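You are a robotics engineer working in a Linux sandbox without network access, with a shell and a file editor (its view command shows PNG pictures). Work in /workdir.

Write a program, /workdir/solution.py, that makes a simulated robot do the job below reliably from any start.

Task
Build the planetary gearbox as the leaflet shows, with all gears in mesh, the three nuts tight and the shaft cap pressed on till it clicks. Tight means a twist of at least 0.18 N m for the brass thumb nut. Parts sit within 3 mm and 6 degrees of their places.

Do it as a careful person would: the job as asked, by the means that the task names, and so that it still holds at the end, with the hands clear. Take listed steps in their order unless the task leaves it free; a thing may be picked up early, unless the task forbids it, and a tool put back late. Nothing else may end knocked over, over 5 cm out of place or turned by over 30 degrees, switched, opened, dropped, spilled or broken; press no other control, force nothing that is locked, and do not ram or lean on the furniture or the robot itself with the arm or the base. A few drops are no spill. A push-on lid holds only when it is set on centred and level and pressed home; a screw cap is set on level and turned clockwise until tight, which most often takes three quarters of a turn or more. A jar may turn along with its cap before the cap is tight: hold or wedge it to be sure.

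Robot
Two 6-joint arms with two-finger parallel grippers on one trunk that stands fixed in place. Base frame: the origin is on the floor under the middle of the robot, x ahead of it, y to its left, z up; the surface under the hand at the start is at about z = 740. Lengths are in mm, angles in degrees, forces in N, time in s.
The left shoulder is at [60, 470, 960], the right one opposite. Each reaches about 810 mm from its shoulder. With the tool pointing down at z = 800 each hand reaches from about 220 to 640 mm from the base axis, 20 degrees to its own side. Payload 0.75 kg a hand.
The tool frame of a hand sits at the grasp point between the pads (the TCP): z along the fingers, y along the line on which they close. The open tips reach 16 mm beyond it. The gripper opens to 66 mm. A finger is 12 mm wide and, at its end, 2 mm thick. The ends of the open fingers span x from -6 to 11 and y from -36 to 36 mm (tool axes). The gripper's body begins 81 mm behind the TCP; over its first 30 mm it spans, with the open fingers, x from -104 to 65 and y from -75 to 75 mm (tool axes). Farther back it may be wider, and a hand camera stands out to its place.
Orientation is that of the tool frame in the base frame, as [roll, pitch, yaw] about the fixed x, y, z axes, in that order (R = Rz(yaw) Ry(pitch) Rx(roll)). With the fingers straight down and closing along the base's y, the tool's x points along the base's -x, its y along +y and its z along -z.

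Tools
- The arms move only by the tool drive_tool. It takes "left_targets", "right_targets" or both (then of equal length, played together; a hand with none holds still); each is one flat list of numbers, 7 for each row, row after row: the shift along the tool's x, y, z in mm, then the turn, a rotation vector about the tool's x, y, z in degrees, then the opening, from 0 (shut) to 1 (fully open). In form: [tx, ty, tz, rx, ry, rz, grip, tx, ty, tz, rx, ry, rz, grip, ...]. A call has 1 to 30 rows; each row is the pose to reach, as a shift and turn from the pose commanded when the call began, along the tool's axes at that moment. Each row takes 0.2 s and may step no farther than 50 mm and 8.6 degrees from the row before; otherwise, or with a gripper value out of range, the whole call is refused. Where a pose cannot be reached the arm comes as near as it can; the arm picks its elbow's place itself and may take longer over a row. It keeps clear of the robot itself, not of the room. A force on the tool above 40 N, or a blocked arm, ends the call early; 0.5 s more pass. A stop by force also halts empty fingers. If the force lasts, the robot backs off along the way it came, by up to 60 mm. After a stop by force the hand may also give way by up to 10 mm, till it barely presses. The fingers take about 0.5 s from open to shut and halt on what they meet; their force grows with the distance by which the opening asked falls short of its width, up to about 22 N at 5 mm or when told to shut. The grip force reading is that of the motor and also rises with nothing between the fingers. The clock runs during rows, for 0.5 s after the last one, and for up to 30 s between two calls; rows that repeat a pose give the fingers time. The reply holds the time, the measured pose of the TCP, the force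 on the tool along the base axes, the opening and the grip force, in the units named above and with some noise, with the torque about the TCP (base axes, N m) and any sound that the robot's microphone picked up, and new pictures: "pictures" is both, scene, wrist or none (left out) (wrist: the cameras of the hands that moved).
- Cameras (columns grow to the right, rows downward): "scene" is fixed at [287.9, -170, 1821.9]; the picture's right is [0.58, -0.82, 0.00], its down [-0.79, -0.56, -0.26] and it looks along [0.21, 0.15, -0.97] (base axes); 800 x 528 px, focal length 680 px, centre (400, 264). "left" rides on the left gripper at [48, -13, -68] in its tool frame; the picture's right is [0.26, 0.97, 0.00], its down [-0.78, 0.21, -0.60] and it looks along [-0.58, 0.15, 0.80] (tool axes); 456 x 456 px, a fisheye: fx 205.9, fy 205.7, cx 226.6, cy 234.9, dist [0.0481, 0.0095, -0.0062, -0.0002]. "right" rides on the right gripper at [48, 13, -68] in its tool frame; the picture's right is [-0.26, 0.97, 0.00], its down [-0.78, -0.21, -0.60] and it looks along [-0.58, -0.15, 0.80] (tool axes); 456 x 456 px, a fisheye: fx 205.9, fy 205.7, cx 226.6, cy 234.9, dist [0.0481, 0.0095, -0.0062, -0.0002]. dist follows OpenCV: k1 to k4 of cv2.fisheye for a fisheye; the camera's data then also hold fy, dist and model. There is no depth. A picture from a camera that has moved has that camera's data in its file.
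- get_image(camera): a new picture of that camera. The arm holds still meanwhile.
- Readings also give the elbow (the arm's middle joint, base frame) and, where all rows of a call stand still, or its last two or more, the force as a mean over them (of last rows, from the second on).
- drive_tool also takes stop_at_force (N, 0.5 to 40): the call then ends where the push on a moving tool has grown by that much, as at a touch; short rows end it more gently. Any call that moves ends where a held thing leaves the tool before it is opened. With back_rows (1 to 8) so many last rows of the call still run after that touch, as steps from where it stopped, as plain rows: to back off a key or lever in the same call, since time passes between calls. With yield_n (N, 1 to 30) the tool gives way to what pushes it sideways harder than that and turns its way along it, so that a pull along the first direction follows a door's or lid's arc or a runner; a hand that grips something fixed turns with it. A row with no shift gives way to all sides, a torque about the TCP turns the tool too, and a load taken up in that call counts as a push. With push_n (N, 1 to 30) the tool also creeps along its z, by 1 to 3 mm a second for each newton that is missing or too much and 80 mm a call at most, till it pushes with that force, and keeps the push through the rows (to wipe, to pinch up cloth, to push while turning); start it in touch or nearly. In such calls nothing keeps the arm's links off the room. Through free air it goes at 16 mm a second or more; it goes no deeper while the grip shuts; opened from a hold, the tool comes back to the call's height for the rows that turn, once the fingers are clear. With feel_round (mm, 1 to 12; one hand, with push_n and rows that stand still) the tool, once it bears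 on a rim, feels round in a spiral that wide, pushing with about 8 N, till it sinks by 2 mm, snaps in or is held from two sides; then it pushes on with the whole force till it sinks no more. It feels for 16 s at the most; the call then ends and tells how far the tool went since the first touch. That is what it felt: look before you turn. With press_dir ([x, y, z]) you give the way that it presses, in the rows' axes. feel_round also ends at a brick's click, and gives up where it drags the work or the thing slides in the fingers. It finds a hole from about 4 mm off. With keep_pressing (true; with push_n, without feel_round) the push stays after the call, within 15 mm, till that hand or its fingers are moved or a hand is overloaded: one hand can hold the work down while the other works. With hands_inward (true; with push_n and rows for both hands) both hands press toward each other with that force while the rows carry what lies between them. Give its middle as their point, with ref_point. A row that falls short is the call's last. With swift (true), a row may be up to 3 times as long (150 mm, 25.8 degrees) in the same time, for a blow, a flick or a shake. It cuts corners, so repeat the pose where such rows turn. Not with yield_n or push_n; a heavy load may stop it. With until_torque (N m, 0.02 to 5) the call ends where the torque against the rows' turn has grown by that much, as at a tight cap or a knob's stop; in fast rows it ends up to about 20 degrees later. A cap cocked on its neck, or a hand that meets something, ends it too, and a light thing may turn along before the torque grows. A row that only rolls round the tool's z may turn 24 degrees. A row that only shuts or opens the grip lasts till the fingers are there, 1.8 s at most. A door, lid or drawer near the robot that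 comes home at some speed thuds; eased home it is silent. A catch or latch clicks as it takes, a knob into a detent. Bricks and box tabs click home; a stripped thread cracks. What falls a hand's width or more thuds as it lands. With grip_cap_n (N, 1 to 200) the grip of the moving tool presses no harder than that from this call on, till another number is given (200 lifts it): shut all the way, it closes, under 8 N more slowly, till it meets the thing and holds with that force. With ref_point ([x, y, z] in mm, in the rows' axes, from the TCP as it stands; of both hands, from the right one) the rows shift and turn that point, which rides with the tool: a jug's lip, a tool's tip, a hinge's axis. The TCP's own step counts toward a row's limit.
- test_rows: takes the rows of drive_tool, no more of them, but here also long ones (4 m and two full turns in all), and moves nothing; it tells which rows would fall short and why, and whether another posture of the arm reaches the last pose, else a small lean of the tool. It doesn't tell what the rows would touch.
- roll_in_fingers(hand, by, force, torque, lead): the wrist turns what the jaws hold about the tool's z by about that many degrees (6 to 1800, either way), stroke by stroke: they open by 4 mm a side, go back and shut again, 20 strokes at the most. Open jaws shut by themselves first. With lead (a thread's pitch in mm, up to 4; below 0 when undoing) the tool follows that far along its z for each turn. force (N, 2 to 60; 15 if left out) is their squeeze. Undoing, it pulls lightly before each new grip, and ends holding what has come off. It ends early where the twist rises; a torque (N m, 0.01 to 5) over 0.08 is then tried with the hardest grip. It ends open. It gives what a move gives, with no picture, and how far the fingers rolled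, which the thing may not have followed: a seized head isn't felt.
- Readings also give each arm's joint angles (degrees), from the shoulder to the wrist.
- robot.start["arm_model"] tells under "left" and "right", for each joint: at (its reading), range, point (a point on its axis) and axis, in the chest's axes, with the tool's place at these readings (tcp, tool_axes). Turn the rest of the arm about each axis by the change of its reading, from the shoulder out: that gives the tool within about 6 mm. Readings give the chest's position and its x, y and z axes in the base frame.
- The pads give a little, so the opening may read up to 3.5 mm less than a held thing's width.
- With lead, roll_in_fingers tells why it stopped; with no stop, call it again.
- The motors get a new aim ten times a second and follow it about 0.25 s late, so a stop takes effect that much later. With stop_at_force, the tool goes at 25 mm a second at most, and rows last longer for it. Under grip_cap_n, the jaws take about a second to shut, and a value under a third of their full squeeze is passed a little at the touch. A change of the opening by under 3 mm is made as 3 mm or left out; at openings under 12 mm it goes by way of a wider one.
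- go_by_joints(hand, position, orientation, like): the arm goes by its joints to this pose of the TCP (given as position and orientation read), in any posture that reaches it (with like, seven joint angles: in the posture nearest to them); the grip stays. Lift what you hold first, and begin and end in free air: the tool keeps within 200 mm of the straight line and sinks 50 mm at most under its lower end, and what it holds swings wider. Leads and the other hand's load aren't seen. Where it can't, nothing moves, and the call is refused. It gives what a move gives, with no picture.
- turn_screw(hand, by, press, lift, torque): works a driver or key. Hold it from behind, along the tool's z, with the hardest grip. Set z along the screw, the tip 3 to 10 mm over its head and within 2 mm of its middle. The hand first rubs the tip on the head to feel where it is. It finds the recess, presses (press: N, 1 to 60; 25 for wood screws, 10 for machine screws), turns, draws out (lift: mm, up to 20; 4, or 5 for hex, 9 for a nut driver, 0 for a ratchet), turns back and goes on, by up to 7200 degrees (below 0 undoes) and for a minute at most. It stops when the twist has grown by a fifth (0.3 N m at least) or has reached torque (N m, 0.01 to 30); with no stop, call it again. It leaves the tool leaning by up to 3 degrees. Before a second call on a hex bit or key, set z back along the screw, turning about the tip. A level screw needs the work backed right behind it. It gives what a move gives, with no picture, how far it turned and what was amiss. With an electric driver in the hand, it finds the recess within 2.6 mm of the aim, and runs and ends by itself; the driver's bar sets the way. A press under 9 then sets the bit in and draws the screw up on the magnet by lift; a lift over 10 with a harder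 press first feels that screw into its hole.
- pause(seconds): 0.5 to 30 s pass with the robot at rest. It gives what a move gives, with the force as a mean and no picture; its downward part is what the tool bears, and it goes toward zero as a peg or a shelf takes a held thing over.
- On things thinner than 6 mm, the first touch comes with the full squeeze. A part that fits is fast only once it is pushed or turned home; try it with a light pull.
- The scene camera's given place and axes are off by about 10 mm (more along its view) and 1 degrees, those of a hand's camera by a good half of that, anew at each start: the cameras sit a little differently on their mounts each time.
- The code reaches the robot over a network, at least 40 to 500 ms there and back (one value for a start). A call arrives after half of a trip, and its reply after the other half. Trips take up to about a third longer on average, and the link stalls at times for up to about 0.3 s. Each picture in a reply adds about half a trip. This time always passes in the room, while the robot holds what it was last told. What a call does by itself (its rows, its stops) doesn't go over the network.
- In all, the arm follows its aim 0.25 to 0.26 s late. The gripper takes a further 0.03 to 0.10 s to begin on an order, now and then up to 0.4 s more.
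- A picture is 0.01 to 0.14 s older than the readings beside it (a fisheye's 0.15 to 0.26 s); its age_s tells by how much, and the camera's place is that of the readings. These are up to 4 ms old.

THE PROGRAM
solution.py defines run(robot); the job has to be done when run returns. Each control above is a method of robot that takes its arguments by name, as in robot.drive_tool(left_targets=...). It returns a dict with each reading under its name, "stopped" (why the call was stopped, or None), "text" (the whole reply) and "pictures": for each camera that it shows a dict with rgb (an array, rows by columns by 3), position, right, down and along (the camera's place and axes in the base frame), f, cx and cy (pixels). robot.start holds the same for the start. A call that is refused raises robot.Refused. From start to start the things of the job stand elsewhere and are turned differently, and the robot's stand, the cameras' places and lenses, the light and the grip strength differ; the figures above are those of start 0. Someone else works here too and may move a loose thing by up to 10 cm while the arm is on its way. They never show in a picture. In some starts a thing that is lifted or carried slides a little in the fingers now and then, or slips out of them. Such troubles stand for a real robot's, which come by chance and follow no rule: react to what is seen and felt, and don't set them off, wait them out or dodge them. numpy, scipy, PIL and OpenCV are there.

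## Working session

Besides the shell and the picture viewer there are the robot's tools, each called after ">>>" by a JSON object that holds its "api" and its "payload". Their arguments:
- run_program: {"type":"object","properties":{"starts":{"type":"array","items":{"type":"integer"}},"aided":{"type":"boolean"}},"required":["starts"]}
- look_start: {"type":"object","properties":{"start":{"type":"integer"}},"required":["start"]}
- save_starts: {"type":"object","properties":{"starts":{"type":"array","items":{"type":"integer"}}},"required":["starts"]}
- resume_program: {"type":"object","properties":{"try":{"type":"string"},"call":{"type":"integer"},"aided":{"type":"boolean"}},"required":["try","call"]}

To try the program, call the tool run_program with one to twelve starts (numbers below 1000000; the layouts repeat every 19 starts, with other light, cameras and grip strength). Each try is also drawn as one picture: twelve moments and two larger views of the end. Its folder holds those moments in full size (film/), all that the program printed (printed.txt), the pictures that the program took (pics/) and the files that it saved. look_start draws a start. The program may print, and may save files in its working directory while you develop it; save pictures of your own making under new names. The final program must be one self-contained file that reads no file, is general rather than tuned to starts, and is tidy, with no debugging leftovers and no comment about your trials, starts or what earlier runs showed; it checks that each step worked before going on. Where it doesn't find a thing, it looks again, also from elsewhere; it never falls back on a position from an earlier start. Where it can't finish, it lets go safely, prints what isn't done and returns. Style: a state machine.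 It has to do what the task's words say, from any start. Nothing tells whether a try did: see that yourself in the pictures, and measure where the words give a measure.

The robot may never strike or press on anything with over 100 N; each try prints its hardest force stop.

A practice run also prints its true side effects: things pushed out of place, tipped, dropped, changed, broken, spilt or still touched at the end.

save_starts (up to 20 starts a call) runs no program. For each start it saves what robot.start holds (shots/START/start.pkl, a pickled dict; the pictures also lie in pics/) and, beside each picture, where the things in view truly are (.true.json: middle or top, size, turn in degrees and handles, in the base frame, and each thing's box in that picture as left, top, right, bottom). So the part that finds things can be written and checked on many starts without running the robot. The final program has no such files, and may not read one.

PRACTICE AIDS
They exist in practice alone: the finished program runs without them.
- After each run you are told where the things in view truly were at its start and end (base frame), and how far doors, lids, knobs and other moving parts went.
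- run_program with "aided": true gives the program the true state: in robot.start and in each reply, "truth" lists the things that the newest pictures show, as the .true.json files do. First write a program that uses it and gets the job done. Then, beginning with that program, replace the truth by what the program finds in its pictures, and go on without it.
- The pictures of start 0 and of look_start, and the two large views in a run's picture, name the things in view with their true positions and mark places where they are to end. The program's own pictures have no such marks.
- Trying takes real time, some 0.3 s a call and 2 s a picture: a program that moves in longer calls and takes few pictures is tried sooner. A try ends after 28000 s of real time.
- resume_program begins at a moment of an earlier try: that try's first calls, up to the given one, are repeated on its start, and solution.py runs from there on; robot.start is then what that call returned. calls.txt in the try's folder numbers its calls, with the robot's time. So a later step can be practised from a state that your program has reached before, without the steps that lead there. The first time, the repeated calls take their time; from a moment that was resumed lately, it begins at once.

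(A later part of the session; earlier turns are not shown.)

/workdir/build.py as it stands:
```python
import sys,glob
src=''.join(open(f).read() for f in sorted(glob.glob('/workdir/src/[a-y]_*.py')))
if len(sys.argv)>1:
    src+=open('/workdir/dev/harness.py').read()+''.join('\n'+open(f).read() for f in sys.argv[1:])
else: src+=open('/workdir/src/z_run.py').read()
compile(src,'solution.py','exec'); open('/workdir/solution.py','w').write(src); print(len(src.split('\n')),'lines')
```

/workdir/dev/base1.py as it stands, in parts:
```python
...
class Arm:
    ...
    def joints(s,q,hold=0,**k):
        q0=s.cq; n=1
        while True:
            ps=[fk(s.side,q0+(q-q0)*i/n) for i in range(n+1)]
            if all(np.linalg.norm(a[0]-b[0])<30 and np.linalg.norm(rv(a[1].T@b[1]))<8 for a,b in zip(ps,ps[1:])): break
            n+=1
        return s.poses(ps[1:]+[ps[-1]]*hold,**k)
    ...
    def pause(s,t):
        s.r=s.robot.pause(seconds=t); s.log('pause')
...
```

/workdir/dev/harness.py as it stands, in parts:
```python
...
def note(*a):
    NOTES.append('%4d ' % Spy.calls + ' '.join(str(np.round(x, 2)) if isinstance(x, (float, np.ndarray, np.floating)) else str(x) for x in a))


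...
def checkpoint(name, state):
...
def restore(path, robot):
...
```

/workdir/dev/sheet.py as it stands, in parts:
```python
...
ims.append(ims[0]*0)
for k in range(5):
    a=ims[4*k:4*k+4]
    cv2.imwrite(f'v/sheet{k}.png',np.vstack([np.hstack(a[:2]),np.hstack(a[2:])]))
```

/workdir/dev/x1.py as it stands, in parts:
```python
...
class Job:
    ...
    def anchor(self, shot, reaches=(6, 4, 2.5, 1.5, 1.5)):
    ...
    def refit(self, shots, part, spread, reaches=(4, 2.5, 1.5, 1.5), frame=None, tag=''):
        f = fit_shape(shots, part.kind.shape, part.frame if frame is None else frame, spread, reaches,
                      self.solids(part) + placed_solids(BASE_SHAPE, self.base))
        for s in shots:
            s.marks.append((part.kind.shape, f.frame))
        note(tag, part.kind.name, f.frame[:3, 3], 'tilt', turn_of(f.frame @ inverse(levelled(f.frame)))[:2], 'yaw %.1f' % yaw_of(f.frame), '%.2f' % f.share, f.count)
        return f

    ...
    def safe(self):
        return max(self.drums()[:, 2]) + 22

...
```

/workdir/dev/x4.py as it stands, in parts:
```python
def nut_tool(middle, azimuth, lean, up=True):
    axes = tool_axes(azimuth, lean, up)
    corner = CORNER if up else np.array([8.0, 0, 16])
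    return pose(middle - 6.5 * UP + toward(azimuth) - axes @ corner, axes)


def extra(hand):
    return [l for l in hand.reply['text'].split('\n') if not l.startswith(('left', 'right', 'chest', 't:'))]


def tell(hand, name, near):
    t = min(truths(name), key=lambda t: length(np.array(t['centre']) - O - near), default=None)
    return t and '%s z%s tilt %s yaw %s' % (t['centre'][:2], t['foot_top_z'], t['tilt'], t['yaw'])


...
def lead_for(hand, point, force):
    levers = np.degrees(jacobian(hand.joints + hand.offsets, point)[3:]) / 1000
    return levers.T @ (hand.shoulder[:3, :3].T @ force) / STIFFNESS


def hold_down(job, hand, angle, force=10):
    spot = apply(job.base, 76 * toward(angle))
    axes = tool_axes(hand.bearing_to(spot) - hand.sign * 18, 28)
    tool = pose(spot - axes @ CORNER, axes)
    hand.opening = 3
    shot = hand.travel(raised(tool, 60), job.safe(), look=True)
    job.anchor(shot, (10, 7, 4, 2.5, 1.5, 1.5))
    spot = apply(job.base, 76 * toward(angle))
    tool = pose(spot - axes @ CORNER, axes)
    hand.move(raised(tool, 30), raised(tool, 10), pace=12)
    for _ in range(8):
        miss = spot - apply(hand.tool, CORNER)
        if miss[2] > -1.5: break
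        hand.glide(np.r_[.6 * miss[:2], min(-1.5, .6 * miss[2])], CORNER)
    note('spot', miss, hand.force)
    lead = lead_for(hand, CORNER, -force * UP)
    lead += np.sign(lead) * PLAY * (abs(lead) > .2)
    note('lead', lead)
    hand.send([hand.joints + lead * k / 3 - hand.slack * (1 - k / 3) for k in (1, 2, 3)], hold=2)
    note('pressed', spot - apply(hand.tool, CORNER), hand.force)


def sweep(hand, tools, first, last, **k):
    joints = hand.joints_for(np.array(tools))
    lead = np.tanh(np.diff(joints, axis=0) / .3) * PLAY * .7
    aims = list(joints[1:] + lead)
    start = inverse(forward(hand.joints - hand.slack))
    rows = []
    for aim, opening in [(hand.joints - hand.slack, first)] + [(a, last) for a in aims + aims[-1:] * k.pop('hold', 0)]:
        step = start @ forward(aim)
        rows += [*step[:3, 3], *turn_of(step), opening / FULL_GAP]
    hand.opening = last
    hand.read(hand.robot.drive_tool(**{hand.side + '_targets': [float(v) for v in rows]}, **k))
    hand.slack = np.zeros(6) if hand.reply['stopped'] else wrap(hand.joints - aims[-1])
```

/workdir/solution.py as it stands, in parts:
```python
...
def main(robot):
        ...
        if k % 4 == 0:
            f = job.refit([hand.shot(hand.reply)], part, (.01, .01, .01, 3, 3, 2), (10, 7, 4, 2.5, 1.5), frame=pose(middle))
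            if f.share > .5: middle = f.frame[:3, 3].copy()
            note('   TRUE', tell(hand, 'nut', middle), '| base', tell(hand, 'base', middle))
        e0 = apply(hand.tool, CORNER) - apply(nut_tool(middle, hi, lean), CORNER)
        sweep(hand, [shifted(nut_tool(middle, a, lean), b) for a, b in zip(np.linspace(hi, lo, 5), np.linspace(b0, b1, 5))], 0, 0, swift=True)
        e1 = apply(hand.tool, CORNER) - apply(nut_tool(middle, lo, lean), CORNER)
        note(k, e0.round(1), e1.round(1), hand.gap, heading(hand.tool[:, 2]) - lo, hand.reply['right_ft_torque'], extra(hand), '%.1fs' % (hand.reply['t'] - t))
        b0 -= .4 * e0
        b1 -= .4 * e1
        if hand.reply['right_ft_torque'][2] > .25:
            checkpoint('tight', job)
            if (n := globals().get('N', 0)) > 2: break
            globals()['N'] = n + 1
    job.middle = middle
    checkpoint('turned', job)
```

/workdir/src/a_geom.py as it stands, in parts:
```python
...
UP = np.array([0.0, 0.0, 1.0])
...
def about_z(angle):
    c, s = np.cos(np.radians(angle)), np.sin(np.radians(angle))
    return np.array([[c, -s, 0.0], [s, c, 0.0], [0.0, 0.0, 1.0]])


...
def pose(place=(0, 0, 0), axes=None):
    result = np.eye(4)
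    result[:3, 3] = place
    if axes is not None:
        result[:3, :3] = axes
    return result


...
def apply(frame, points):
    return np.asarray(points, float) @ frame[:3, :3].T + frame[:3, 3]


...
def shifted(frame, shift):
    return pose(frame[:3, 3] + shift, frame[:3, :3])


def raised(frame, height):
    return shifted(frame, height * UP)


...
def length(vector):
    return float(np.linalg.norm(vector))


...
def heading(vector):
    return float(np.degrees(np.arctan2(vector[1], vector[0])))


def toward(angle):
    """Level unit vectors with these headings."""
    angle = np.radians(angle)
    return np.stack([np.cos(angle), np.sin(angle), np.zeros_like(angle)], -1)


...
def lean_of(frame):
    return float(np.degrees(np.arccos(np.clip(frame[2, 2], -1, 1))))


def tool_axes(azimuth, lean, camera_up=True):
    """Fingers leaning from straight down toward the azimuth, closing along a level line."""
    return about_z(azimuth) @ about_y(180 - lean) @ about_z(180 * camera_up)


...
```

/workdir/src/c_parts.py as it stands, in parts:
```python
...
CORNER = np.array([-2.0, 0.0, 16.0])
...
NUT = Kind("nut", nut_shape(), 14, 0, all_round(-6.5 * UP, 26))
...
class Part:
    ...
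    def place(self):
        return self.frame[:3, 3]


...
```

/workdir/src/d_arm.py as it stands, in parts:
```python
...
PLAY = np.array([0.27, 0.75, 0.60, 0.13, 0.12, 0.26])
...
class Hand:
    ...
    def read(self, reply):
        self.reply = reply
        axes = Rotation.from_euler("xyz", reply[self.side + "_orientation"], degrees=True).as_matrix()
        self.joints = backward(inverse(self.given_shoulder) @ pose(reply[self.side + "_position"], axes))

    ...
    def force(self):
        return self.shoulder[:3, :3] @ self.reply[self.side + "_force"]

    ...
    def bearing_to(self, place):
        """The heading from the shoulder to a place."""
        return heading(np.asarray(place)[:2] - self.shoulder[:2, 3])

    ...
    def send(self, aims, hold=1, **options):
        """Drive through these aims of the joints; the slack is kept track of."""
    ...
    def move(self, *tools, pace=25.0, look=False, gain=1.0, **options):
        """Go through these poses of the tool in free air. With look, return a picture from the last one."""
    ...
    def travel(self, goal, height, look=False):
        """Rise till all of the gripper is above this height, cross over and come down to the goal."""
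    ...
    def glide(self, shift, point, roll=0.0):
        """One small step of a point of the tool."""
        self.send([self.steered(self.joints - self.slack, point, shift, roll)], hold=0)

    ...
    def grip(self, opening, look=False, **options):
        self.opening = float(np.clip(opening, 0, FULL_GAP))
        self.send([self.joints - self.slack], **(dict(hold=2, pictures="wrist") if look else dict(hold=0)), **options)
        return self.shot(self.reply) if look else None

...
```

```bash
cd /workdir && python3 - <<'E'
s=open('dev/x4.py').read()
a=s.index('def hold_down'); b=s.index('def sweep')
s=s[:a]+'''def hold_down(job, hand, angle, force=12):
    spot = apply(job.base, 76 * toward(angle))
    axes = tool_axes(hand.bearing_to(spot) - hand.sign * 18, 28)
    tool = pose(spot - axes @ CORNER, axes)
    hand.opening = 3
    shot = hand.travel(raised(tool, 60), job.safe(), look=True)
    job.anchor(shot, (10, 7, 4, 2.5, 1.5, 1.5))
    spot = apply(job.base, 76 * toward(angle) + 2.5 * UP)
    tool = pose(spot - axes @ CORNER, axes)
    hand.move(raised(tool, 30), raised(tool, 10), pace=12)
    owed = 0
    for _ in range(12):
        miss = spot - apply(hand.tool, CORNER)
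        if owed > 3: break
        down = max(1.6, -.5 * miss[2])
        hand.glide(np.r_[.6 * miss[:2] * (miss[2] < -1.5), -down], CORNER)
        sunk = (spot - apply(hand.tool, CORNER))[2] - miss[2]
        owed = max(0, owed + down - sunk) if miss[2] + sunk > -2.5 else 0
        note('  hold', miss, sunk, owed, hand.force[2])
    lead = lead_for(hand, CORNER, -force * UP)
    lead += np.sign(lead) * PLAY * (abs(lead) > .2)
    note('lead', lead, 'slack', hand.slack)
    hand.send([hand.joints + lead * k / 3 - hand.slack * (1 - k / 3) for k in (1, 2, 3)], hold=2)
    note('pressed', spot - apply(hand.tool, CORNER), hand.force)


'''+s[b:]
open('dev/x4.py','w').write(s)
E
cat > dev/x2.py <<'E'
def main(robot):
    job = restore('/workdir/runs/028_start0/cp_nut_on.pkl', robot)
    carry = job.carry; hand = carry.hand
    part = min((p for p in job.parts if p.kind is NUT), key=lambda p: -p.place[2])
    middle = part.place.copy()
    radial = hand.bearing_to(middle)
    hold_down(job, job.hands[0], 110)
    hand.send([hand.joints - hand.slack])
    lean, lo, hi = 36, radial + 8, radial + 54
    now = hand.tool
    az = heading(now[:, 2])
    note('az', az - radial, 'lean', 180 - lean_of(now), 'middle', middle, 'corner', apply(now, CORNER), 'slack', hand.slack)
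    spin = lambda a: pose(middle) @ pose(axes=about_z(a)) @ pose(-middle) @ now
    sweep(hand, [spin(a) for a in np.linspace(0, lo - az, 5)], 0, 0, pictures='wrist', hold=1)
    hand.shot(hand.reply)
    note('   TRUE', tell(hand, 'nut', middle), '| base', tell(hand, 'base', middle))
    b0, b1 = np.zeros(3), np.zeros(3)
    n = 0
    for k in range(64):
        t = hand.reply['t']
        sweep(hand, [shifted(nut_tool(middle, a, lean), b) for a, b in zip(np.linspace(lo, hi, 5), np.linspace(b0 + b1, b0, 5))], 38, 38, swift=True, **(dict(pictures='wrist', hold=1) if k % 4 == 0 or n else {}))
        if k % 4 == 0 or n:
            f = job.refit([hand.shot(hand.reply)], part, (.01, .01, .01, 3, 3, 2), (10, 7, 4, 2.5, 1.5), frame=pose(middle))
            note('   TRUE', tell(hand, 'nut', middle), '| base', tell(hand, 'base', middle))
            if f.share > .5: middle = f.frame[:3, 3].copy()
            else: break
        e0 = apply(hand.tool, CORNER) - apply(nut_tool(middle, hi, lean), CORNER)
        sweep(hand, [shifted(nut_tool(middle, a, lean), b) for a, b in zip(np.linspace(hi, lo, 5), np.linspace(b0, b0 + b1, 5))], 0, 0, swift=True)
        e1 = apply(hand.tool, CORNER) - apply(nut_tool(middle, lo, lean), CORNER)
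        note(k, e0.round(1), e1.round(1), hand.gap, heading(hand.tool[:, 2]) - lo, hand.reply['right_ft_torque'], extra(hand), '%.1fs' % (hand.reply['t'] - t))
        b0 -= .5 * e0
        b1 = np.clip(b1 - .3 * (e1 - e0), -4, 4)
        if hand.gap < 20: break
        if k == 36: job.middle = middle; checkpoint('nearly', job)
        if hand.reply['right_ft_torque'][2] > .2:
            job.middle = middle
            checkpoint('tight%d' % n, job)
            n += 1
            if n > 3: break
    job.middle = middle
    checkpoint('turned', job)
E
python3 build.py dev/x0.py dev/x1.py dev/x3.py dev/x4.py dev/x2.py
```

```text
1647 lines
```

>>> {"api": "resume_program", "payload": {"try": "028_start0", "call": 1078, "aided": true}}

```text
start 0: the program ran to its end; ended at 1337 s after 11 calls; force stops 0; side effects: gearbox base is still touched; gearbox nut1 is still touched; picture: runs/031_start0/film.png
truly, at the start (base frame, mm): steel dowel middle [430.0, 150.0, 763.0], turned -90.0 degrees; planet gear middle [440.0, 395.0, 759.0], turned -90.0 degrees; steel dowel middle [488.0, 150.0, 763.0], turned -90.0 degrees; planet gear middle [445.0, 207.0, 755.0], turned -16.0 degrees; steel dowel middle [546.0, 150.0, 763.0], turned -90.0 degrees; planet gear middle [376.0, 145.0, 753.0], turned 53.0 degrees; blue bearing middle [510.0, 400.0, 757.0], turned -90.0 degrees; blue bearing middle [510.0, 340.0, 757.0], turned -90.0 degrees; blue bearing middle [510.0, 280.0, 757.0], turned -90.0 degrees; blue bearing middle [510.0, 220.0, 757.0], turned -90.0 degrees; sun gear middle [640.0, 210.0, 780.0], turned -90.0 degrees; ring gear middle [645.0, 360.0, 760.0], turned 148.0 degrees; three-armed cover middle [601.0, -320.0, 761.0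], turned -90.0 degrees; hand crank middle [686.0, -87.0, 765.0], turned 92.0 degrees; brass thumb nut middle [435.0, -140.0, 758.0], turned -90.0 degrees; brass thumb nut middle [435.0, -205.0, 758.0], turned -90.0 degrees
truly, at the end (base frame, mm): steel dowel middle [505.0, -19.0, 775.0], turned -117.0 degrees; planet gear middle [505.0, -19.0, 778.0], turned -107.0 degrees; steel dowel middle [501.0, 43.0, 775.0], turned -78.0 degrees; planet gear middle [502.0, 43.0, 778.0], turned 15.0 degrees; steel dowel middle [557.0, 16.0, 775.0], turned -84.0 degrees; planet gear middle [557.0, 16.0, 778.0], turned 178.0 degrees; sun gear middle [522.0, 13.0, 792.0], turned -58.0 degrees; ring gear middle [520.0, 15.0, 778.0], turned 111.0 degrees; three-armed cover middle [503.0, 12.0, 797.0], turned -86.0 degrees; hand crank middle [686.0, -86.0, 765.0], turned 92.0 degrees; brass thumb nut middle [563.0, -49.0, 815.0], turned -114.0 degrees; brass thumb nut middle [435.0, -205.0, 758.0], turned -90.0 degrees; brass thumb nut middle [393.0, -274.0, 755.0], turned 119.0 degrees; shaft cap middle [441.0, -441.0, 751.0], turned 38.0 degrees; gearbox base middle [521.0, 13.0, 779.0], turned -86.0 degrees; gearbox kit board middle [545.0, 10.0, 752.0], turned -90.0 degrees
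calls 1089 real 46 cpu 1
```

```bash
cd /workdir && cut -c1-200 runs/031_start0/notes.txt | awk 'NR<34 || NR>70'
```

```text
1079 base [-0.02  0.45  2.67 -5.46  2.45 -0.57] 0.79 281
1081   hold [-1.53 -3.13 -7.81] 2.36 0 2.6
1082   hold [-1.73 -2.24 -5.44] 5.05 0 3.7
1083   hold [ 0.77 -2.32 -0.4 ] -0.01 1.61 5.4
1084   hold [ 0.52 -2.14 -0.41] -0.02 3.23 7.2
1084 lead [0.01 2.38 2.01 0.97 0.65 0.  ] slack [-0.19 -1.31 -0.01  0.12 -0.16 -0.03]
1085 pressed [ 0.08 -2.14 -0.44] [ 1.27 -1.53 14.6 ]
1086 az 28.74 lean 29.93 middle [ 35.89 -59.85  62.87] corner [ 36.31 -59.28  55.52] slack [ 0.6  -1.13 -0.29  0.42 -0.46  0.28]
1087    TRUE [561.0, -50.0] z[808.0, 822.0] tilt 0 yaw -120.0 | base [520.0, 13.0] z[748.0, 811.0] tilt 0 yaw -87.0
1088  nut [ 35.86 -60.16  63.22] tilt [-0.  0.] yaw -0.0 0.86 81
1088    TRUE [561.0, -50.0] z[808.0, 822.0] tilt 0 yaw -118.0 | base [520.0, 13.0] z[748.0, 811.0] tilt 0 yaw -87.0
1089 0 [3.7 2.1 7. ] [5.  1.3 8.3] 0.0 -0.36 [0.02, 0.0, 0.03] [] 4.0s
1089 checkpoint turned
```

```bash
cd /workdir && python3 - <<'E'
s=open('dev/x2.py').read()
a=s.index("    n = 0\n"); b=s.index("    for k in range(64)")
s=s[:a]+'''    n = 0
    for k in range(5):
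        sweep(hand, [shifted(nut_tool(middle, a, lean), b) for a, b in zip(np.linspace(lo, hi, 5), np.linspace(b0 + b1, b0, 5))], 44, 44, swift=True)
        e0 = apply(hand.tool, CORNER) - apply(nut_tool(middle, hi, lean), CORNER)
        b0 -= .8 * e0
        sweep(hand, [shifted(nut_tool(middle, a, lean), b) for a, b in zip(np.linspace(hi, lo, 5), np.linspace(b0, b0 + b1, 5))], 44, 44, swift=True)
        e1 = apply(hand.tool, CORNER) - apply(nut_tool(middle, lo, lean), CORNER)
        b1 -= .7 * e1
        note('dry', e0, e1, b0, b1)
        if max(length(e0), length(e1)) < 2: break
    dry = b1.copy()
'''+s[b:]
s=s.replace("b0 -= .5 * e0\n        b1 = np.clip(b1 - .3 * (e1 - e0), -4, 4)","b0 -= .4 * e0\n        b1 = np.clip(b1 - .2 * (e1 - e0), dry - 2, dry + 2)")
open('dev/x2.py','w').write(s)
E
python3 build.py dev/x0.py dev/x1.py dev/x3.py dev/x4.py dev/x2.py
```

```text
1657 lines
```

>>> {"api": "resume_program", "payload": {"try": "028_start0", "call": 1078, "aided": true}}

```text
start 0: the program ran to its end; ended at 1588 s after 144 calls; force stops 0; side effects: gearbox base is still touched; gearbox nut1 is still touched; picture: runs/032_start0/film.png
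truly, at the start (base frame, mm): steel dowel middle [430.0, 150.0, 763.0], turned -90.0 degrees; planet gear middle [440.0, 395.0, 759.0], turned -90.0 degrees; steel dowel middle [488.0, 150.0, 763.0], turned -90.0 degrees; planet gear middle [445.0, 207.0, 755.0], turned -16.0 degrees; steel dowel middle [546.0, 150.0, 763.0], turned -90.0 degrees; planet gear middle [376.0, 145.0, 753.0], turned 53.0 degrees; blue bearing middle [510.0, 400.0, 757.0], turned -90.0 degrees; blue bearing middle [510.0, 340.0, 757.0], turned -90.0 degrees; blue bearing middle [510.0, 280.0, 757.0], turned -90.0 degrees; blue bearing middle [510.0, 220.0, 757.0], turned -90.0 degrees; sun gear middle [640.0, 210.0, 780.0], turned -90.0 degrees; ring gear middle [645.0, 360.0, 760.0], turned 148.0 degrees; three-armed cover middle [601.0, -320.0, 761.0], turned -90.0 degrees; hand crank middle [686.0, -87.0, 765.0], turned 92.0 degrees; brass thumb nut middle [435.0, -140.0, 758.0], turned -90.0 degrees; brass thumb nut middle [435.0, -205.0, 758.0], turned -90.0 degrees
truly, at the end (base frame, mm): steel dowel middle [502.0, -20.0, 775.0], turned -120.0 degrees; planet gear middle [501.0, -19.0, 778.0], turned -110.0 degrees; steel dowel middle [500.0, 43.0, 775.0], turned -80.0 degrees; planet gear middle [500.0, 42.0, 778.0], turned 13.0 degrees; steel dowel middle [555.0, 13.0, 775.0], turned -88.0 degrees; planet gear middle [554.0, 13.0, 778.0], turned 176.0 degrees; sun gear middle [519.0, 12.0, 792.0], turned -60.0 degrees; ring gear middle [517.0, 13.0, 778.0], turned 109.0 degrees; three-armed cover middle [500.0, 11.0, 797.0], turned -88.0 degrees; hand crank middle [686.0, -86.0, 765.0], turned 92.0 degrees; brass thumb nut middle [558.0, -51.0, 809.0], turned -120.0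 degrees; brass thumb nut middle [435.0, -205.0, 758.0], turned -90.0 degrees; brass thumb nut middle [393.0, -274.0, 755.0], turned 119.0 degrees; shaft cap middle [441.0, -441.0, 750.0], turned 40.0 degrees; gearbox base middle [519.0, 12.0, 779.0], turned -88.0 degrees; gearbox kit board middle [545.0, 10.0, 752.0], turned -90.0 degrees
calls 1222 real 819 cpu 2
```

```bash
cd /workdir && grep -v '  nut' runs/032_start0/notes.txt | cut -c1-170 | awk 'NR>8 && (NR<26 || NR>58)'
```

```text
1087 az 28.74 lean 29.93 middle [ 35.89 -59.85  62.87] corner [ 36.31 -59.28  55.52] slack [ 0.6  -1.13 -0.29  0.42 -0.46  0.28]
1088    TRUE [561.0, -50.0] z[808.0, 822.0] tilt 0 yaw -119.0 | base [521.0, 13.0] z[748.0, 811.0] tilt 0 yaw -87.0
1090 dry [4.1  1.16 6.45] [-1.21  0.91 -4.23] [-3.28 -0.93 -5.16] [ 0.85 -0.64  2.96]
1092 dry [ 0.19 -0.02  1.84] [-1.65 -0.03 -2.13] [-3.43 -0.92 -6.63] [ 2.   -0.62  4.45]
1094 dry [ 0.76 -0.71  0.34] [-1.28  1.04 -1.04] [-4.04 -0.35 -6.91] [ 2.9  -1.35  5.18]
1095    TRUE [561.0, -50.0] z[808.0, 822.0] tilt 0 yaw -119.0 | base [520.0, 13.0] z[748.0, 811.0] tilt 0 yaw -87.0
1096 0 [0.4 1.  0.3] [1.  0.8 0.2] 24.8 0.43 [0.06, 0.07, 0.03] [] 3.7s
1098 1 [ 0.3 -0.2  0.1] [0.4 0.1 0.8] 24.8 0.19 [0.1, 0.09, 0.06] [] 3.4s
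1100 2 [-0.2  0.2 -0.6] [ 0.1  0.7 -0.1] 24.8 0.34 [0.04, 0.23, 0.06] [] 3.7s
1102 3 [-0.5  1.7  0.1] [0.9 1.3 0.7] 24.8 -0.2 [0.08, 0.07, 0.08] [] 3.8s
1103    TRUE [561.0, -50.0] z[807.0, 821.0] tilt 0 yaw 61.0 | base [520.0, 13.0] z[748.0, 811.0] tilt 0 yaw -87.0
1104 4 [-0.5 -0.4  1. ] [-0.8 -0.1  1.2] 24.6 0.28 [0.08, 0.07, 0.07] [] 3.9s
1106 5 [-0.2  0.1 -1.3] [-0.3  0.3 -0.5] 24.8 0.65 [0.09, 0.13, 0.08] [] 3.6s
1108 6 [ 0.3 -0.5  0.9] [-0.3  0.3  1.2] 24.8 0.45 [0.09, 0.16, 0.12] [] 3.7s
1110 7 [-0.4 -0.   0.3] [-0.5  0.4  0.5] 24.8 0.34 [0.05, 0.15, 0.07] [] 3.7s
1111    TRUE [561.0, -50.0] z[807.0, 821.0] tilt 0 yaw -120.0 | base [520.0, 13.0] z[748.0, 811.0] tilt 0 yaw -87.0
1112 8 [-0.2 -0.3  0.6] [-0.2 -0.1  0.8] 24.8 0.7 [0.05, 0.1, 0.07] [] 4.0s
1167    TRUE [560.0, -50.0] z[803.0, 817.0] tilt 0 yaw 60.0 | base [520.0, 13.0] z[748.0, 811.0] tilt 0 yaw -87.0
1168 36 [0.4 0.1 0.9] [-0.   0.5  0.7] 24.8 0.6 [0.03, 0.18, 0.09] [] 3.9s
1168 checkpoint nearly
1170 37 [ 0.7 -0.2 -0.2] [-0.2  0.2 -0.1] 24.8 0.29 [0.09, 0.17, 0.06] [] 3.9s
1172 38 [-0.  -0.5 -0.2] [-0.6 -0.2  0.6] 24.8 0.53 [0.05, 0.17, 0.06] [] 3.8s
1174 39 [-0.4 -0.4 -0.8] [-0.2  0.2 -0.5] 24.8 0.43 [0.06, 0.19, 0.09] [] 3.7s
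1175    TRUE [561.0, -50.0] z[803.0, 817.0] tilt 0 yaw -120.0 | base [520.0, 13.0] z[748.0, 811.0] tilt 0 yaw -87.0
1176 40 [-0.6  0.1 -0.1] [-0.6  0.4 -0.2] 24.8 0.9 [0.03, 0.16, 0.08] [] 3.9s
1178 41 [ 1.1 -0.4  0.4] [-0.4  0.4  0.9] 24.8 0.85 [0.04, 0.12, 0.05] [] 3.6s
1180 42 [0.3 1.2 0.4] [0.5 1.3 1.1] 24.8 0.46 [0.08, 0.17, 0.07] [] 3.6s
1182 43 [ 0.1 -0.5 -0.3] [-0.7  0.2 -0.2] 24.8 0.25 [0.08, 0.13, 0.05] [] 3.6s
1183    TRUE [561.0, -50.0] z[802.0, 816.0] tilt 0 yaw 60.0 | base [520.0, 13.0] z[748.0, 811.0] tilt 0 yaw -87.0
1184 44 [0.2 0.2 1.3] [0.3 0.5 1. ] 24.8 0.17 [0.03, 0.15, 0.04] [] 4.0s
1186 45 [-0.6 -0.7 -1.5] [-0.2  0.1 -1. ] 24.8 0.49 [0.1, 0.22, 0.08] [] 3.7s
1188 46 [ 0.7 -0.1 -0.4] [ 0.4  0.7 -0.1] 24.8 0.71 [0.04, 0.15, 0.12] [] 4.0s
1190 47 [0.2 0.6 0.2] [0.2 0.5 0.6] 24.6 0.31 [0.01, 0.17, 0.22] [] 3.6s
1190 checkpoint tight0
1191    TRUE [561.0, -50.0] z[802.0, 816.0] tilt 0 yaw -113.0 | base [520.0, 13.0] z[748.0, 811.0] tilt 0 yaw -87.0
1192 48 [-1.1  1.2  0.4] [1.9 3.2 3.2] 23.7 0.52 [0.07, -0.04, 0.11] [] 3.9s
1193    TRUE [559.0, -51.0] z[802.0, 816.0] tilt 0 yaw -118.0 | base [519.0, 12.0] z[748.0, 811.0] tilt 0 yaw -88.0
1194 49 [0.6 0.9 1. ] [-0.3  0.3  0.3] 24.8 0.27 [0.1, 0.12, 0.14] [] 4.0s
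1195    TRUE [559.0, -51.0] z[802.0, 816.0] tilt 0 yaw -118.0 | base [519.0, 12.0] z[748.0, 811.0] tilt 0 yaw -88.0
1196 50 [-0.3 -0.5 -0.6] [-0.9 -0.1 -1.4] 24.8 0.99 [0.06, 0.17, 0.19] [] 4.1s
1197    TRUE [559.0, -51.0] z[802.0, 816.0] tilt 0 yaw -118.0 | base [519.0, 12.0] z[748.0, 811.0] tilt 0 yaw -88.0
1198 51 [ 0.6  0.6 -0.3] [-0.9 -0.7 -1. ] 24.8 0.64 [0.07, 0.13, 0.19] [] 3.9s
1199    TRUE [559.0, -51.0] z[802.0, 816.0] tilt 0 yaw -118.0 | base [519.0, 12.0] z[748.0, 811.0] tilt 0 yaw -88.0
1200 52 [-0.9 -0.1  0.6] [-1.  -0.7 -0.1] 24.8 0.41 [0.07, 0.1, 0.16] [] 3.9s
1201    TRUE [559.0, -51.0] z[802.0, 816.0] tilt 0 yaw -119.0 | base [519.0, 12.0] z[748.0, 811.0] tilt 0 yaw -88.0
1202 53 [-0.3 -0.3  0.4] [ 0.3  0.8 -0.5] 24.8 0.69 [0.03, 0.1, 0.18] [] 3.9s
1203    TRUE [559.0, -51.0] z[802.0, 816.0] tilt 0 yaw -119.0 | base [519.0, 12.0] z[748.0, 811.0] tilt 0 yaw -88.0
1204 54 [0.7 0.8 0.2] [-0.5 -0.2  0. ] 24.8 0.63 [0.07, 0.13, 0.16] [] 3.9s
1205    TRUE [559.0, -51.0] z[802.0, 816.0] tilt 0 yaw -119.0 | base [519.0, 12.0] z[748.0, 811.0] tilt 0 yaw -88.0
1206 55 [-0.  -0.7 -0.3] [-1.1 -0.5 -1. ] 24.8 0.75 [0.07, 0.13, 0.2] [] 3.9s
1207    TRUE [559.0, -51.0] z[802.0, 816.0] tilt 0 yaw -119.0 | base [519.0, 12.0] z[748.0, 811.0] tilt 0 yaw -88.0
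1208 56 [-0.9 -0.1  0.1] [ 0.1  0.1 -0.8] 24.8 0.63 [0.05, 0.08, 0.09] [] 4.0s
1209    TRUE [559.0, -51.0] z[802.0, 816.0] tilt 0 yaw -119.0 | base [519.0, 12.0] z[748.0, 811.0] tilt 0 yaw -88.0
1210 57 [0.3 0.1 0. ] [ 0.3  0.4 -0.7] 24.8 0.45 [0.07, 0.15, 0.15] [] 3.9s
1211    TRUE [559.0, -51.0] z[802.0, 816.0] tilt 0 yaw -119.0 | base [519.0, 12.0] z[748.0, 811.0] tilt 0 yaw -88.0
1212 58 [-0.9  0.3 -0.7] [-1.1 -0.5 -1.1] 24.8 0.93 [0.02, 0.09, 0.21] [] 4.1s
1212 checkpoint tight1
1213    TRUE [559.0, -51.0] z[802.0, 816.0] tilt 0 yaw -120.0 | base [519.0, 12.0] z[748.0, 811.0] tilt 0 yaw -88.0
1214 59 [1.2 0.3 0.2] [-0.2 -0.3 -0.3] 24.8 0.7 [0.02, 0.1, 0.19] [] 3.7s
1215    TRUE [559.0, -51.0] z[802.0, 816.0] tilt 0 yaw -120.0 | base [519.0, 12.0] z[748.0, 811.0] tilt 0 yaw -88.0
1216 60 [-0.8 -0.2 -0.5] [-0.6  0.4 -1. ] 24.8 0.52 [0.02, 0.15, 0.16] [] 3.8s
1217    TRUE [559.0, -51.0] z[802.0, 816.0] tilt 0 yaw -120.0 | base [519.0, 12.0] z[748.0, 811.0] tilt 0 yaw -88.0
1218 61 [ 0.3 -0.1  0.8] [-0.2  0.4 -0. ] 24.8 0.34 [0.03, 0.13, 0.12] [] 3.9s
1219    TRUE [559.0, -51.0] z[802.0, 816.0] tilt 0 yaw -120.0 | base [519.0, 12.0] z[748.0, 811.0] tilt 0 yaw -88.0
1220 62 [-0.2  0.6 -0.4] [ 0.3  0.4 -0.6] 24.8 0.52 [0.05, 0.17, 0.12] [] 4.0s
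1221    TRUE [559.0, -51.0] z[802.0, 816.0] tilt 0 yaw -120.0 | base [519.0, 12.0] z[748.0, 811.0] tilt 0 yaw -88.0
1222 63 [-0.5 -0.1 -0.2] [-1.3 -0.6 -0.8] 24.8 0.88 [0.02, 0.11, 0.18] [] 4.0s
1222 checkpoint turned
```

```bash
cd /workdir
cat > dev/x2.py <<'E'
def main(robot):
    job = restore('/workdir/runs/032_start0/cp_tight1.pkl', robot)
    hand = job.carry.hand
    middle = job.middle
    radial = hand.bearing_to(middle)
    lean, lo, hi = 36, radial + 8, radial + 54
    b0, b1 = np.array([-4., -.4, -7]), np.array([2.9, -1.3, 5.2])
    note(hand.reply['right_grasp_force'])
    for k, limit in enumerate((0, 0, 0, .12, .18, .24, .3, .36, .42, .5, .6, .3, .36)):
        sweep(hand, [shifted(nut_tool(middle, a, lean), b) for a, b in zip(np.linspace(lo, hi, 5), np.linspace(b0 + b1, b0, 5))], 42, 42, swift=True, pictures='wrist', hold=1)
        hand.shot(hand.reply)
        e0 = apply(hand.tool, CORNER) - apply(nut_tool(middle, hi, lean), CORNER)
        b0 -= .7 * e0
        if limit:
            hand.grip(0)
            t0 = hand.reply['right_ft_torque']
            sweep(hand, [shifted(nut_tool(middle, a, lean), b) for a, b in zip(np.linspace(hi, lo, 17), np.linspace(b0, b0 + b1, 17))], 0, 0, until_torque=limit)
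            note(limit, e0.round(1), hand.gap, hand.reply['right_grasp_force'], 'turned', hi - heading(hand.tool[:, 2]), t0, hand.reply['right_ft_torque'], extra(hand), tell(hand, 'nut', middle)[-10:], tell(hand, 'base', middle)[:14])
            if hand.reply['stopped']:
                hand.grip(42)
                az = heading(hand.tool[:, 2])
                b = b0 * 0
                hand.move(nut_tool(middle, lo, lean))
                b0, b1 = b0 * 0, np.array([2.9, -1.3, 5.2])
                for _ in range(2):
                    sweep(hand, [shifted(nut_tool(middle, a, lean), b) for a, b in zip(np.linspace(lo, hi, 5), np.linspace(b0 + b1, b0, 5))], 42, 42, swift=True)
                    b0 -= .8 * (apply(hand.tool, CORNER) - apply(nut_tool(middle, hi, lean), CORNER))
                    sweep(hand, [shifted(nut_tool(middle, a, lean), b) for a, b in zip(np.linspace(hi, lo, 5), np.linspace(b0, b0 + b1, 5))], 42, 42, swift=True)
        else:
            sweep(hand, [shifted(nut_tool(middle, a, lean), b) for a, b in zip(np.linspace(hi, lo, 17), np.linspace(b0, b0 + b1, 17))], 42, 42, until_torque=.12)
            note('dry', e0.round(1), hand.reply['right_ft_torque'], extra(hand))
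            if hand.reply['stopped']: break
E
python3 build.py dev/x0.py dev/x1.py dev/x3.py dev/x4.py dev/x2.py
```

```text
1638 lines
```

>>> {"api": "resume_program", "payload": {"try": "032_start0", "call": 1212, "aided": true}}

```text
start 0: the program ran to its end; ended at 1684 s after 42 calls; force stops 0; side effects: gearbox base is still touched; gearbox nut1 is still touched; picture: runs/033_start0/film.png
truly, at the start (base frame, mm): steel dowel middle [430.0, 150.0, 763.0], turned -90.0 degrees; planet gear middle [440.0, 395.0, 759.0], turned -90.0 degrees; steel dowel middle [488.0, 150.0, 763.0], turned -90.0 degrees; planet gear middle [445.0, 207.0, 755.0], turned -16.0 degrees; steel dowel middle [546.0, 150.0, 763.0], turned -90.0 degrees; planet gear middle [376.0, 145.0, 753.0], turned 53.0 degrees; blue bearing middle [510.0, 400.0, 757.0], turned -90.0 degrees; blue bearing middle [510.0, 340.0, 757.0], turned -90.0 degrees; blue bearing middle [510.0, 280.0, 757.0], turned -90.0 degrees; blue bearing middle [510.0, 220.0, 757.0], turned -90.0 degrees; sun gear middle [640.0, 210.0, 780.0], turned -90.0 degrees; ring gear middle [645.0, 360.0, 760.0], turned 148.0 degrees; three-armed cover middle [601.0, -320.0, 761.0], turned -90.0 degrees; hand crank middle [686.0, -87.0, 765.0], turned 92.0 degrees; brass thumb nut middle [435.0, -140.0, 758.0], turned -90.0 degrees; brass thumb nut middle [435.0, -205.0, 758.0], turned -90.0 degrees
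truly, at the end (base frame, mm): planet gear middle [502.0, -19.0, 778.0], turned -109.0 degrees; steel dowel middle [500.0, 42.0, 775.0], turned -80.0 degrees; planet gear middle [500.0, 42.0, 778.0], turned 13.0 degrees; steel dowel middle [555.0, 13.0, 775.0], turned -88.0 degrees; planet gear middle [555.0, 13.0, 778.0], turned 176.0 degrees; sun gear middle [519.0, 11.0, 792.0], turned -60.0 degrees; ring gear middle [518.0, 13.0, 778.0], turned 109.0 degrees; three-armed cover middle [501.0, 11.0, 797.0], turned -88.0 degrees; hand crank middle [687.0, -86.0, 765.0], turned 92.0 degrees; brass thumb nut middle [559.0, -52.0, 809.0], turned -125.0 degrees; brass thumb nut middle [435.0, -204.0, 758.0], turned -90.0 degrees; brass thumb nut middle [393.0, -273.0, 755.0], turned 119.0 degrees; shaft cap middle [441.0, -439.0, 747.0], turned 43.0 degrees; gearbox base middle [520.0, 12.0, 779.0], turned -88.0 degrees; gearbox kit board middle [545.0, 11.0, 752.0], turned -90.0 degrees; gearbox leaflet middle [825.0, 10.0, 873.0], turned -90.0 degrees
calls 1254 real 246 cpu 2
```

```bash
cd /workdir && cut -c1-330 runs/033_start0/notes.txt
```

```text
1212 22.0
1214 dry [-1.2  1.8  0.4] [-0.06, 0.07, 0.07] []
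1216 dry [-0.6  0.2  0.3] [-0.02, 0.05, 0.03] []
1218 dry [ 0.6 -0.2  0. ] [-0.08, 0.08, 0.07] []
1221 0.12 [-0.1  0.1  0.1] 24.8 21.9 turned 45.62 [-0.1, 0.18, 0.15] [0.05, 0.1, 0.18] [] yaw -120.0 [519.0, 12.0] 
1224 0.18 [-0.1 -0.3  0.1] 24.8 22.2 turned 27.25 [0.09, -0.1, -0.03] [0.12, -0.03, -0.14] ['stopped in row 11 (right hand): the torque grew by the amount asked; the commanded pose is now the measured one'] yaw -121.0 [519.0, 12.0] 
1233 0.24 [0.  0.7 0.5] 24.8 22.6 turned 45.15 [0.07, -0.07, 0.03] [0.01, 0.06, 0.13] [] yaw -122.0 [519.0, 12.0] 
1236 0.3 [-0.3 -0.4  0. ] 24.8 21.4 turned 45.15 [0.11, -0.1, -0.06] [-0.05, 0.05, 0.21] [] yaw -122.0 [519.0, 12.0] 
1239 0.36 [-0.   0.5 -0.4] 24.8 21.9 turned 45.62 [-0.09, 0.15, 0.14] [0.02, 0.14, 0.17] [] yaw -123.0 [519.0, 12.0] 
1242 0.42 [-0.2  0.7  0.5] 24.8 22.2 turned 44.97 [-0.1, 0.12, 0.11] [-0.06, 0.07, 0.16] [] yaw -123.0 [519.0, 12.0] 
1245 0.5 [-0.1 -0.3 -0.2] 24.8 22.2 turned 45.12 [0.0, 0.0, -0.12] [0.01, 0.12, 0.16] [] yaw -124.0 [519.0, 12.0] 
1248 0.6 [ 1.2  0.  -0.1] 24.8 22.6 turned 45.14 [-0.09, 0.27, 0.09] [-0.01, 0.15, 0.17] [] yaw -124.0 [520.0, 12.0] 
1251 0.3 [-0.4  0.2  0.4] 24.8 22.7 turned 45.5 [-0.09, 0.14, 0.1] [0.01, 0.13, 0.1] [] yaw -124.0 [520.0, 12.0] 
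1254 0.36 [-0.5 -0.5  0. ] 25.0 21.8 turned 45.55 [0.11, -0.06, -0.06] [0.03, 0.14, 0.12] [] yaw -125.0 [520.0, 12.0] 
```

```bash
cd /workdir && cat > dev/x2.py <<'E'
def main(robot):
    job = restore('/workdir/runs/032_start0/cp_tight1.pkl', robot)
    hand = job.carry.hand
    middle = job.middle
    radial = hand.bearing_to(middle)
    lean, lo, hi = 36, radial + 8, radial + 54
    b0, b1 = np.array([-4., -.4, -7]), np.array([2.9, -1.3, 5.2])
    def axis_torque():
        r = hand.reply
        arm = hand.shoulder[:3, :3].T @ (hand.tool[:3, 3] - middle) / 1000
        return round(r['right_ft_torque'][2] + np.cross(arm, r['right_force'])[2], 3)
    for k, (gap, n) in enumerate(((42, 5), (42, 5), (42, 5), (0, 5), (0, 5), (0, 5), (0, 3), (0, 3), (0, 17), (0, 17))):
        sweep(hand, [shifted(nut_tool(middle, a, lean), b) for a, b in zip(np.linspace(lo, hi, 5), np.linspace(b0 + b1, b0, 5))], 42, 42, swift=True)
        e0 = apply(hand.tool, CORNER) - apply(nut_tool(middle, hi, lean), CORNER)
        b0 -= .7 * e0
        sweep(hand, [shifted(nut_tool(middle, a, lean), b) for a, b in zip(np.linspace(hi, lo, n), np.linspace(b0, b0 + b1, n))], gap, gap, swift=True)
        out = [(hand.reply['right_ft_torque'][2], axis_torque(), round(hand.slack[5], 2))]
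        aim = hand.joints - hand.slack
        for s in (.5, 1, 3):
            hand.read(robot.pause(seconds=s)); hand.slack = hand.joints - aim
            out.append((hand.reply['right_ft_torque'][2], axis_torque(), round(hand.slack[5], 2)))
        note(gap, n, ' | '.join('%.2f %.2f %.2f' % o for o in out))
    for _ in range(3):
        sweep(hand, [shifted(nut_tool(middle, a, lean), b) for a, b in zip(np.linspace(lo, hi, 5), np.linspace(b0 + b1, b0, 5))], 42, 42, swift=True)
        sweep(hand, [shifted(nut_tool(middle, a, lean), b) for a, b in zip(np.linspace(hi, lo, 5), np.linspace(b0, b0 + b1, 5))], 42, 42, swift=True)
        break
    hand.grip(0)
    z0 = apply(hand.tool, CORNER)
    j0 = hand.joints.copy()
    for F in range(4, 45, 4):
        lead = lead_for(hand, CORNER, -F * UP)
        lead += np.sign(lead) * PLAY * (abs(lead) > .2)
        hand.send([j0 + lead], hold=3)
        note(F, (apply(hand.tool, CORNER) - z0).round(1), hand.force, hand.gap, extra(hand))
        if (apply(hand.tool, CORNER) - z0)[2] < -5 or hand.reply['stopped']: break
E
python3 build.py dev/x0.py dev/x1.py dev/x3.py dev/x4.py dev/x2.py
```

```text
1641 lines
```

>>> {"api": "resume_program", "payload": {"try": "032_start0", "call": 1212}}

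```text
start 0: the program ran to its end; ended at 1681 s after 57 calls; force stops 0; side effects: gearbox spider is still touched; gearbox nut1 is still touched; picture: runs/034_start0/film.png
truly, at the start (base frame, mm): steel dowel middle [430.0, 150.0, 763.0], turned -90.0 degrees; planet gear middle [440.0, 395.0, 759.0], turned -90.0 degrees; steel dowel middle [488.0, 150.0, 763.0], turned -90.0 degrees; planet gear middle [445.0, 207.0, 755.0], turned -16.0 degrees; steel dowel middle [546.0, 150.0, 763.0], turned -90.0 degrees; planet gear middle [376.0, 145.0, 753.0], turned 53.0 degrees; blue bearing middle [510.0, 400.0, 757.0], turned -90.0 degrees; blue bearing middle [510.0, 340.0, 757.0], turned -90.0 degrees; blue bearing middle [510.0, 280.0, 757.0], turned -90.0 degrees; blue bearing middle [510.0, 220.0, 757.0], turned -90.0 degrees; sun gear middle [640.0, 210.0, 780.0], turned -90.0 degrees; ring gear middle [645.0, 360.0, 760.0], turned 148.0 degrees; three-armed cover middle [601.0, -320.0, 761.0], turned -90.0 degrees; hand crank middle [686.0, -87.0, 765.0], turned 92.0 degrees; brass thumb nut middle [435.0, -140.0, 758.0], turned -90.0 degrees; brass thumb nut middle [435.0, -205.0, 758.0], turned -90.0 degrees
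truly, at the end (base frame, mm): steel dowel middle [503.0, -21.0, 775.0], turned -121.0 degrees; planet gear middle [503.0, -21.0, 778.0], turned -108.0 degrees; steel dowel middle [500.0, 41.0, 775.0], turned -80.0 degrees; planet gear middle [500.0, 41.0, 778.0], turned 14.0 degrees; steel dowel middle [555.0, 11.0, 775.0], turned -88.0 degrees; planet gear middle [555.0, 12.0, 778.0], turned 177.0 degrees; sun gear middle [520.0, 10.0, 792.0], turned -60.0 degrees; ring gear middle [519.0, 12.0, 778.0], turned 109.0 degrees; three-armed cover middle [501.0, 9.0, 797.0], turned -89.0 degrees; hand crank middle [686.0, -86.0, 765.0], turned 92.0 degrees; brass thumb nut middle [559.0, -53.0, 809.0], turned -130.0 degrees; brass thumb nut middle [435.0, -205.0, 758.0], turned -90.0 degrees; brass thumb nut middle [393.0, -274.0, 755.0], turned 119.0 degrees; shaft cap middle [441.0, -440.0, 747.0], turned 43.0 degrees; gearbox base middle [519.0, 10.0, 779.0], turned -88.0 degrees; gearbox kit board middle [545.0, 10.0, 752.0], turned -90.0 degrees
calls 1269 real 275 cpu 1
```

```bash
cd /workdir && cut -c1-230 runs/034_start0/notes.txt
```

```text
1217 42 5 0.03 0.05 -0.44 | 0.05 0.08 0.15 | 0.03 0.06 0.05 | 0.02 0.05 0.13
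1222 42 5 0.01 0.04 -0.56 | 0.02 0.06 -0.16 | 0.05 0.08 -0.14 | 0.04 0.07 -0.13
1227 42 5 0.00 0.02 -0.84 | 0.03 0.07 0.74 | 0.05 0.09 0.75 | 0.02 0.05 0.80
1232 0 5 0.15 0.16 -0.70 | 0.07 0.08 -0.12 | 0.03 0.03 -0.11 | 0.00 0.00 0.12
1237 0 5 0.10 0.11 -0.67 | 0.10 0.11 -0.20 | 0.02 0.03 -0.21 | -0.01 0.00 -0.22
1242 0 5 0.22 0.21 -1.02 | 0.02 0.01 -0.23 | 0.00 -0.01 -0.14 | 0.02 0.02 -0.09
1247 0 3 0.15 0.13 -1.43 | 0.04 0.03 -0.24 | 0.02 0.00 -0.09 | -0.05 -0.06 0.01
1252 0 3 -0.01 -0.03 0.00 | -0.02 -0.04 0.14 | -0.04 -0.06 -0.12 | -0.04 -0.05 0.21
1257 0 17 0.32 0.33 -1.60 | 0.30 0.32 -1.69 | 0.22 0.23 -1.82 | 0.20 0.22 -1.41
1262 0 17 0.16 0.19 -1.03 | 0.06 0.08 -0.77 | 0.03 0.04 -0.67 | -0.06 -0.04 -0.68
1266 4 [ 0.2  0.3 -0.6] [-2.71 -2.13  9.29] 25.0 []
1267 8 [-0.   0.2 -2.2] [ 2.51  1.13 11.41] 25.0 []
1268 12 [-1. -1. -5.] [ 1.91  1.72 14.81] 25.0 []
1269 16 [-1.1 -1.1 -5.3] [ 0.71  1.12 16.81] 25.0 []
```

```bash
cd /workdir && cat > dev/x2.py <<'E'
def main(robot):
    job = restore('/workdir/runs/032_start0/cp_tight1.pkl', robot)
    hand = job.carry.hand
    middle = job.middle
    radial = hand.bearing_to(middle)
    lean, lo, hi = 36, radial + 8, radial + 54
    b0, b1 = np.array([-4., -.4, -7]), np.array([2.9, -1.3, 5.2])
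    def back():
        sweep(hand, [shifted(nut_tool(middle, a, lean), b) for a, b in zip(np.linspace(heading(hand.tool[:, 2]), hi, 5), np.linspace(b0 + b1, b0, 5))], 42, 42, swift=True)
        e0 = apply(hand.tool, CORNER) - apply(nut_tool(middle, hi, lean), CORNER)
        b0[:] -= .8 * e0
        return e0
    def forth(n, gap, **k):
        sweep(hand, [shifted(nut_tool(middle, a, lean), b) for a, b in zip(np.linspace(hi, lo, n), np.linspace(b0, b0 + b1, n))], gap, gap, swift=True, **k)
    for gap, n, limit in ((42, 5, .15), (42, 5, .1), (42, 9, .1), (0, 5, .2), (0, 5, .25), (0, 5, .3), (0, 5, .35), (0, 5, .42), (0, 5, .5), (0, 9, .2), (0, 9, .25), (0, 9, .3), (0, 9, .36), (0, 17, .2), (0, 17, .25)):
        for _ in range(4):
            e0 = back()
            if length(e0) < 2.2: break
            forth(5, 42)
        forth(n, gap, until_torque=limit)
        note(gap, n, limit, _, e0.round(1), 'turned %.0f' % (hi - heading(hand.tool[:, 2])), hand.reply['right_ft_torque'][2], (hand.reply['stopped'] or '')[:60], 'z %.1f' % (apply(hand.tool, CORNER) - middle)[2])
        if hand.reply['stopped']: b0[:] = 0
E
python3 build.py dev/x0.py dev/x1.py dev/x3.py dev/x4.py dev/x2.py
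```

```text
1628 lines
```

>>> {"api": "resume_program", "payload": {"try": "032_start0", "call": 1212}}

```text
start 0: the program ran to its end; ended at 1641 s after 30 calls; force stops 0; side effects: gearbox nut1 is still touched; picture: runs/035_start0/film.png
truly, at the start (base frame, mm): steel dowel middle [430.0, 150.0, 763.0], turned -90.0 degrees; planet gear middle [440.0, 395.0, 759.0], turned -90.0 degrees; steel dowel middle [488.0, 150.0, 763.0], turned -90.0 degrees; planet gear middle [445.0, 207.0, 755.0], turned -16.0 degrees; steel dowel middle [546.0, 150.0, 763.0], turned -90.0 degrees; planet gear middle [376.0, 145.0, 753.0], turned 53.0 degrees; blue bearing middle [510.0, 400.0, 757.0], turned -90.0 degrees; blue bearing middle [510.0, 340.0, 757.0], turned -90.0 degrees; blue bearing middle [510.0, 280.0, 757.0], turned -90.0 degrees; blue bearing middle [510.0, 220.0, 757.0], turned -90.0 degrees; sun gear middle [640.0, 210.0, 780.0], turned -90.0 degrees; ring gear middle [645.0, 360.0, 760.0], turned 148.0 degrees; three-armed cover middle [601.0, -320.0, 761.0], turned -90.0 degrees; hand crank middle [686.0, -87.0, 765.0], turned 92.0 degrees; brass thumb nut middle [435.0, -140.0, 758.0], turned -90.0 degrees; brass thumb nut middle [435.0, -205.0, 758.0], turned -90.0 degrees
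truly, at the end (base frame, mm): steel dowel middle [503.0, -20.0, 775.0], turned -120.0 degrees; planet gear middle [502.0, -20.0, 778.0], turned -110.0 degrees; steel dowel middle [500.0, 42.0, 775.0], turned -80.0 degrees; planet gear middle [500.0, 42.0, 778.0], turned 14.0 degrees; steel dowel middle [555.0, 13.0, 775.0], turned -87.0 degrees; planet gear middle [555.0, 13.0, 778.0], turned 177.0 degrees; sun gear middle [519.0, 11.0, 792.0], turned -59.0 degrees; ring gear middle [518.0, 13.0, 778.0], turned 109.0 degrees; three-armed cover middle [501.0, 11.0, 797.0], turned -88.0 degrees; hand crank middle [686.0, -86.0, 765.0], turned 92.0 degrees; brass thumb nut middle [559.0, -51.0, 809.0], turned -123.0 degrees; brass thumb nut middle [435.0, -205.0, 758.0], turned -90.0 degrees; brass thumb nut middle [393.0, -274.0, 755.0], turned 119.0 degrees; shaft cap middle [441.0, -439.0, 747.0], turned 43.0 degrees; gearbox base middle [519.0, 12.0, 779.0], turned -88.0 degrees; gearbox kit board middle [545.0, 11.0, 752.0], turned -90.0 degrees
calls 1242 real 204 cpu 1
```

```bash
cd /workdir && cut -c1-230 runs/035_start0/notes.txt
```

```text
1214 42 5 0.15 0 [0.  0.6 0.5] turned 46 0.03  z -7.0
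1216 42 5 0.1 0 [-0.5  0.3 -0.2] turned 46 0.05  z -6.5
1218 42 9 0.1 0 [0.1 0.8 0.4] turned 46 0.03  z -7.7
1220 0 5 0.2 0 [-0.1 -0.3  0.1] turned 46 0.16  z -6.8
1222 0 5 0.25 0 [ 0.2  0.7 -0.7] turned 46 0.23  z -7.3
1224 0 5 0.3 0 [-0.7  0.1  0.3] turned 45 0.15  z -6.5
1226 0 5 0.35 0 [-0.2 -1.3 -0.5] turned 46 0.13  z -6.7
1228 0 5 0.42 0 [0.6 1.4 1.2] turned 46 0.15  z -6.2
1230 0 5 0.5 0 [ 0.1 -0.9 -0.6] turned 46 0.11  z -6.7
1232 0 9 0.2 0 [-0.2  0.1 -0.1] turned 46 0.14  z -6.9
1234 0 9 0.25 0 [ 0.2  0.6 -0.3] turned 46 0.16  z -6.8
1236 0 9 0.3 0 [ 0.1 -0.1  0.2] turned 45 0.14  z -6.7
1238 0 9 0.36 0 [-0.7 -0.9  0.7] turned 45 0.1  z -6.5
1240 0 17 0.2 0 [-0.7  0.2  0.2] turned 29 -0.14 stopped in row 12 (right hand): the torque grew by the amoun z -5.9
1242 0 17 0.25 0 [ 0.6  1.8 -0.4] turned 45 0.19  z -7.2
```

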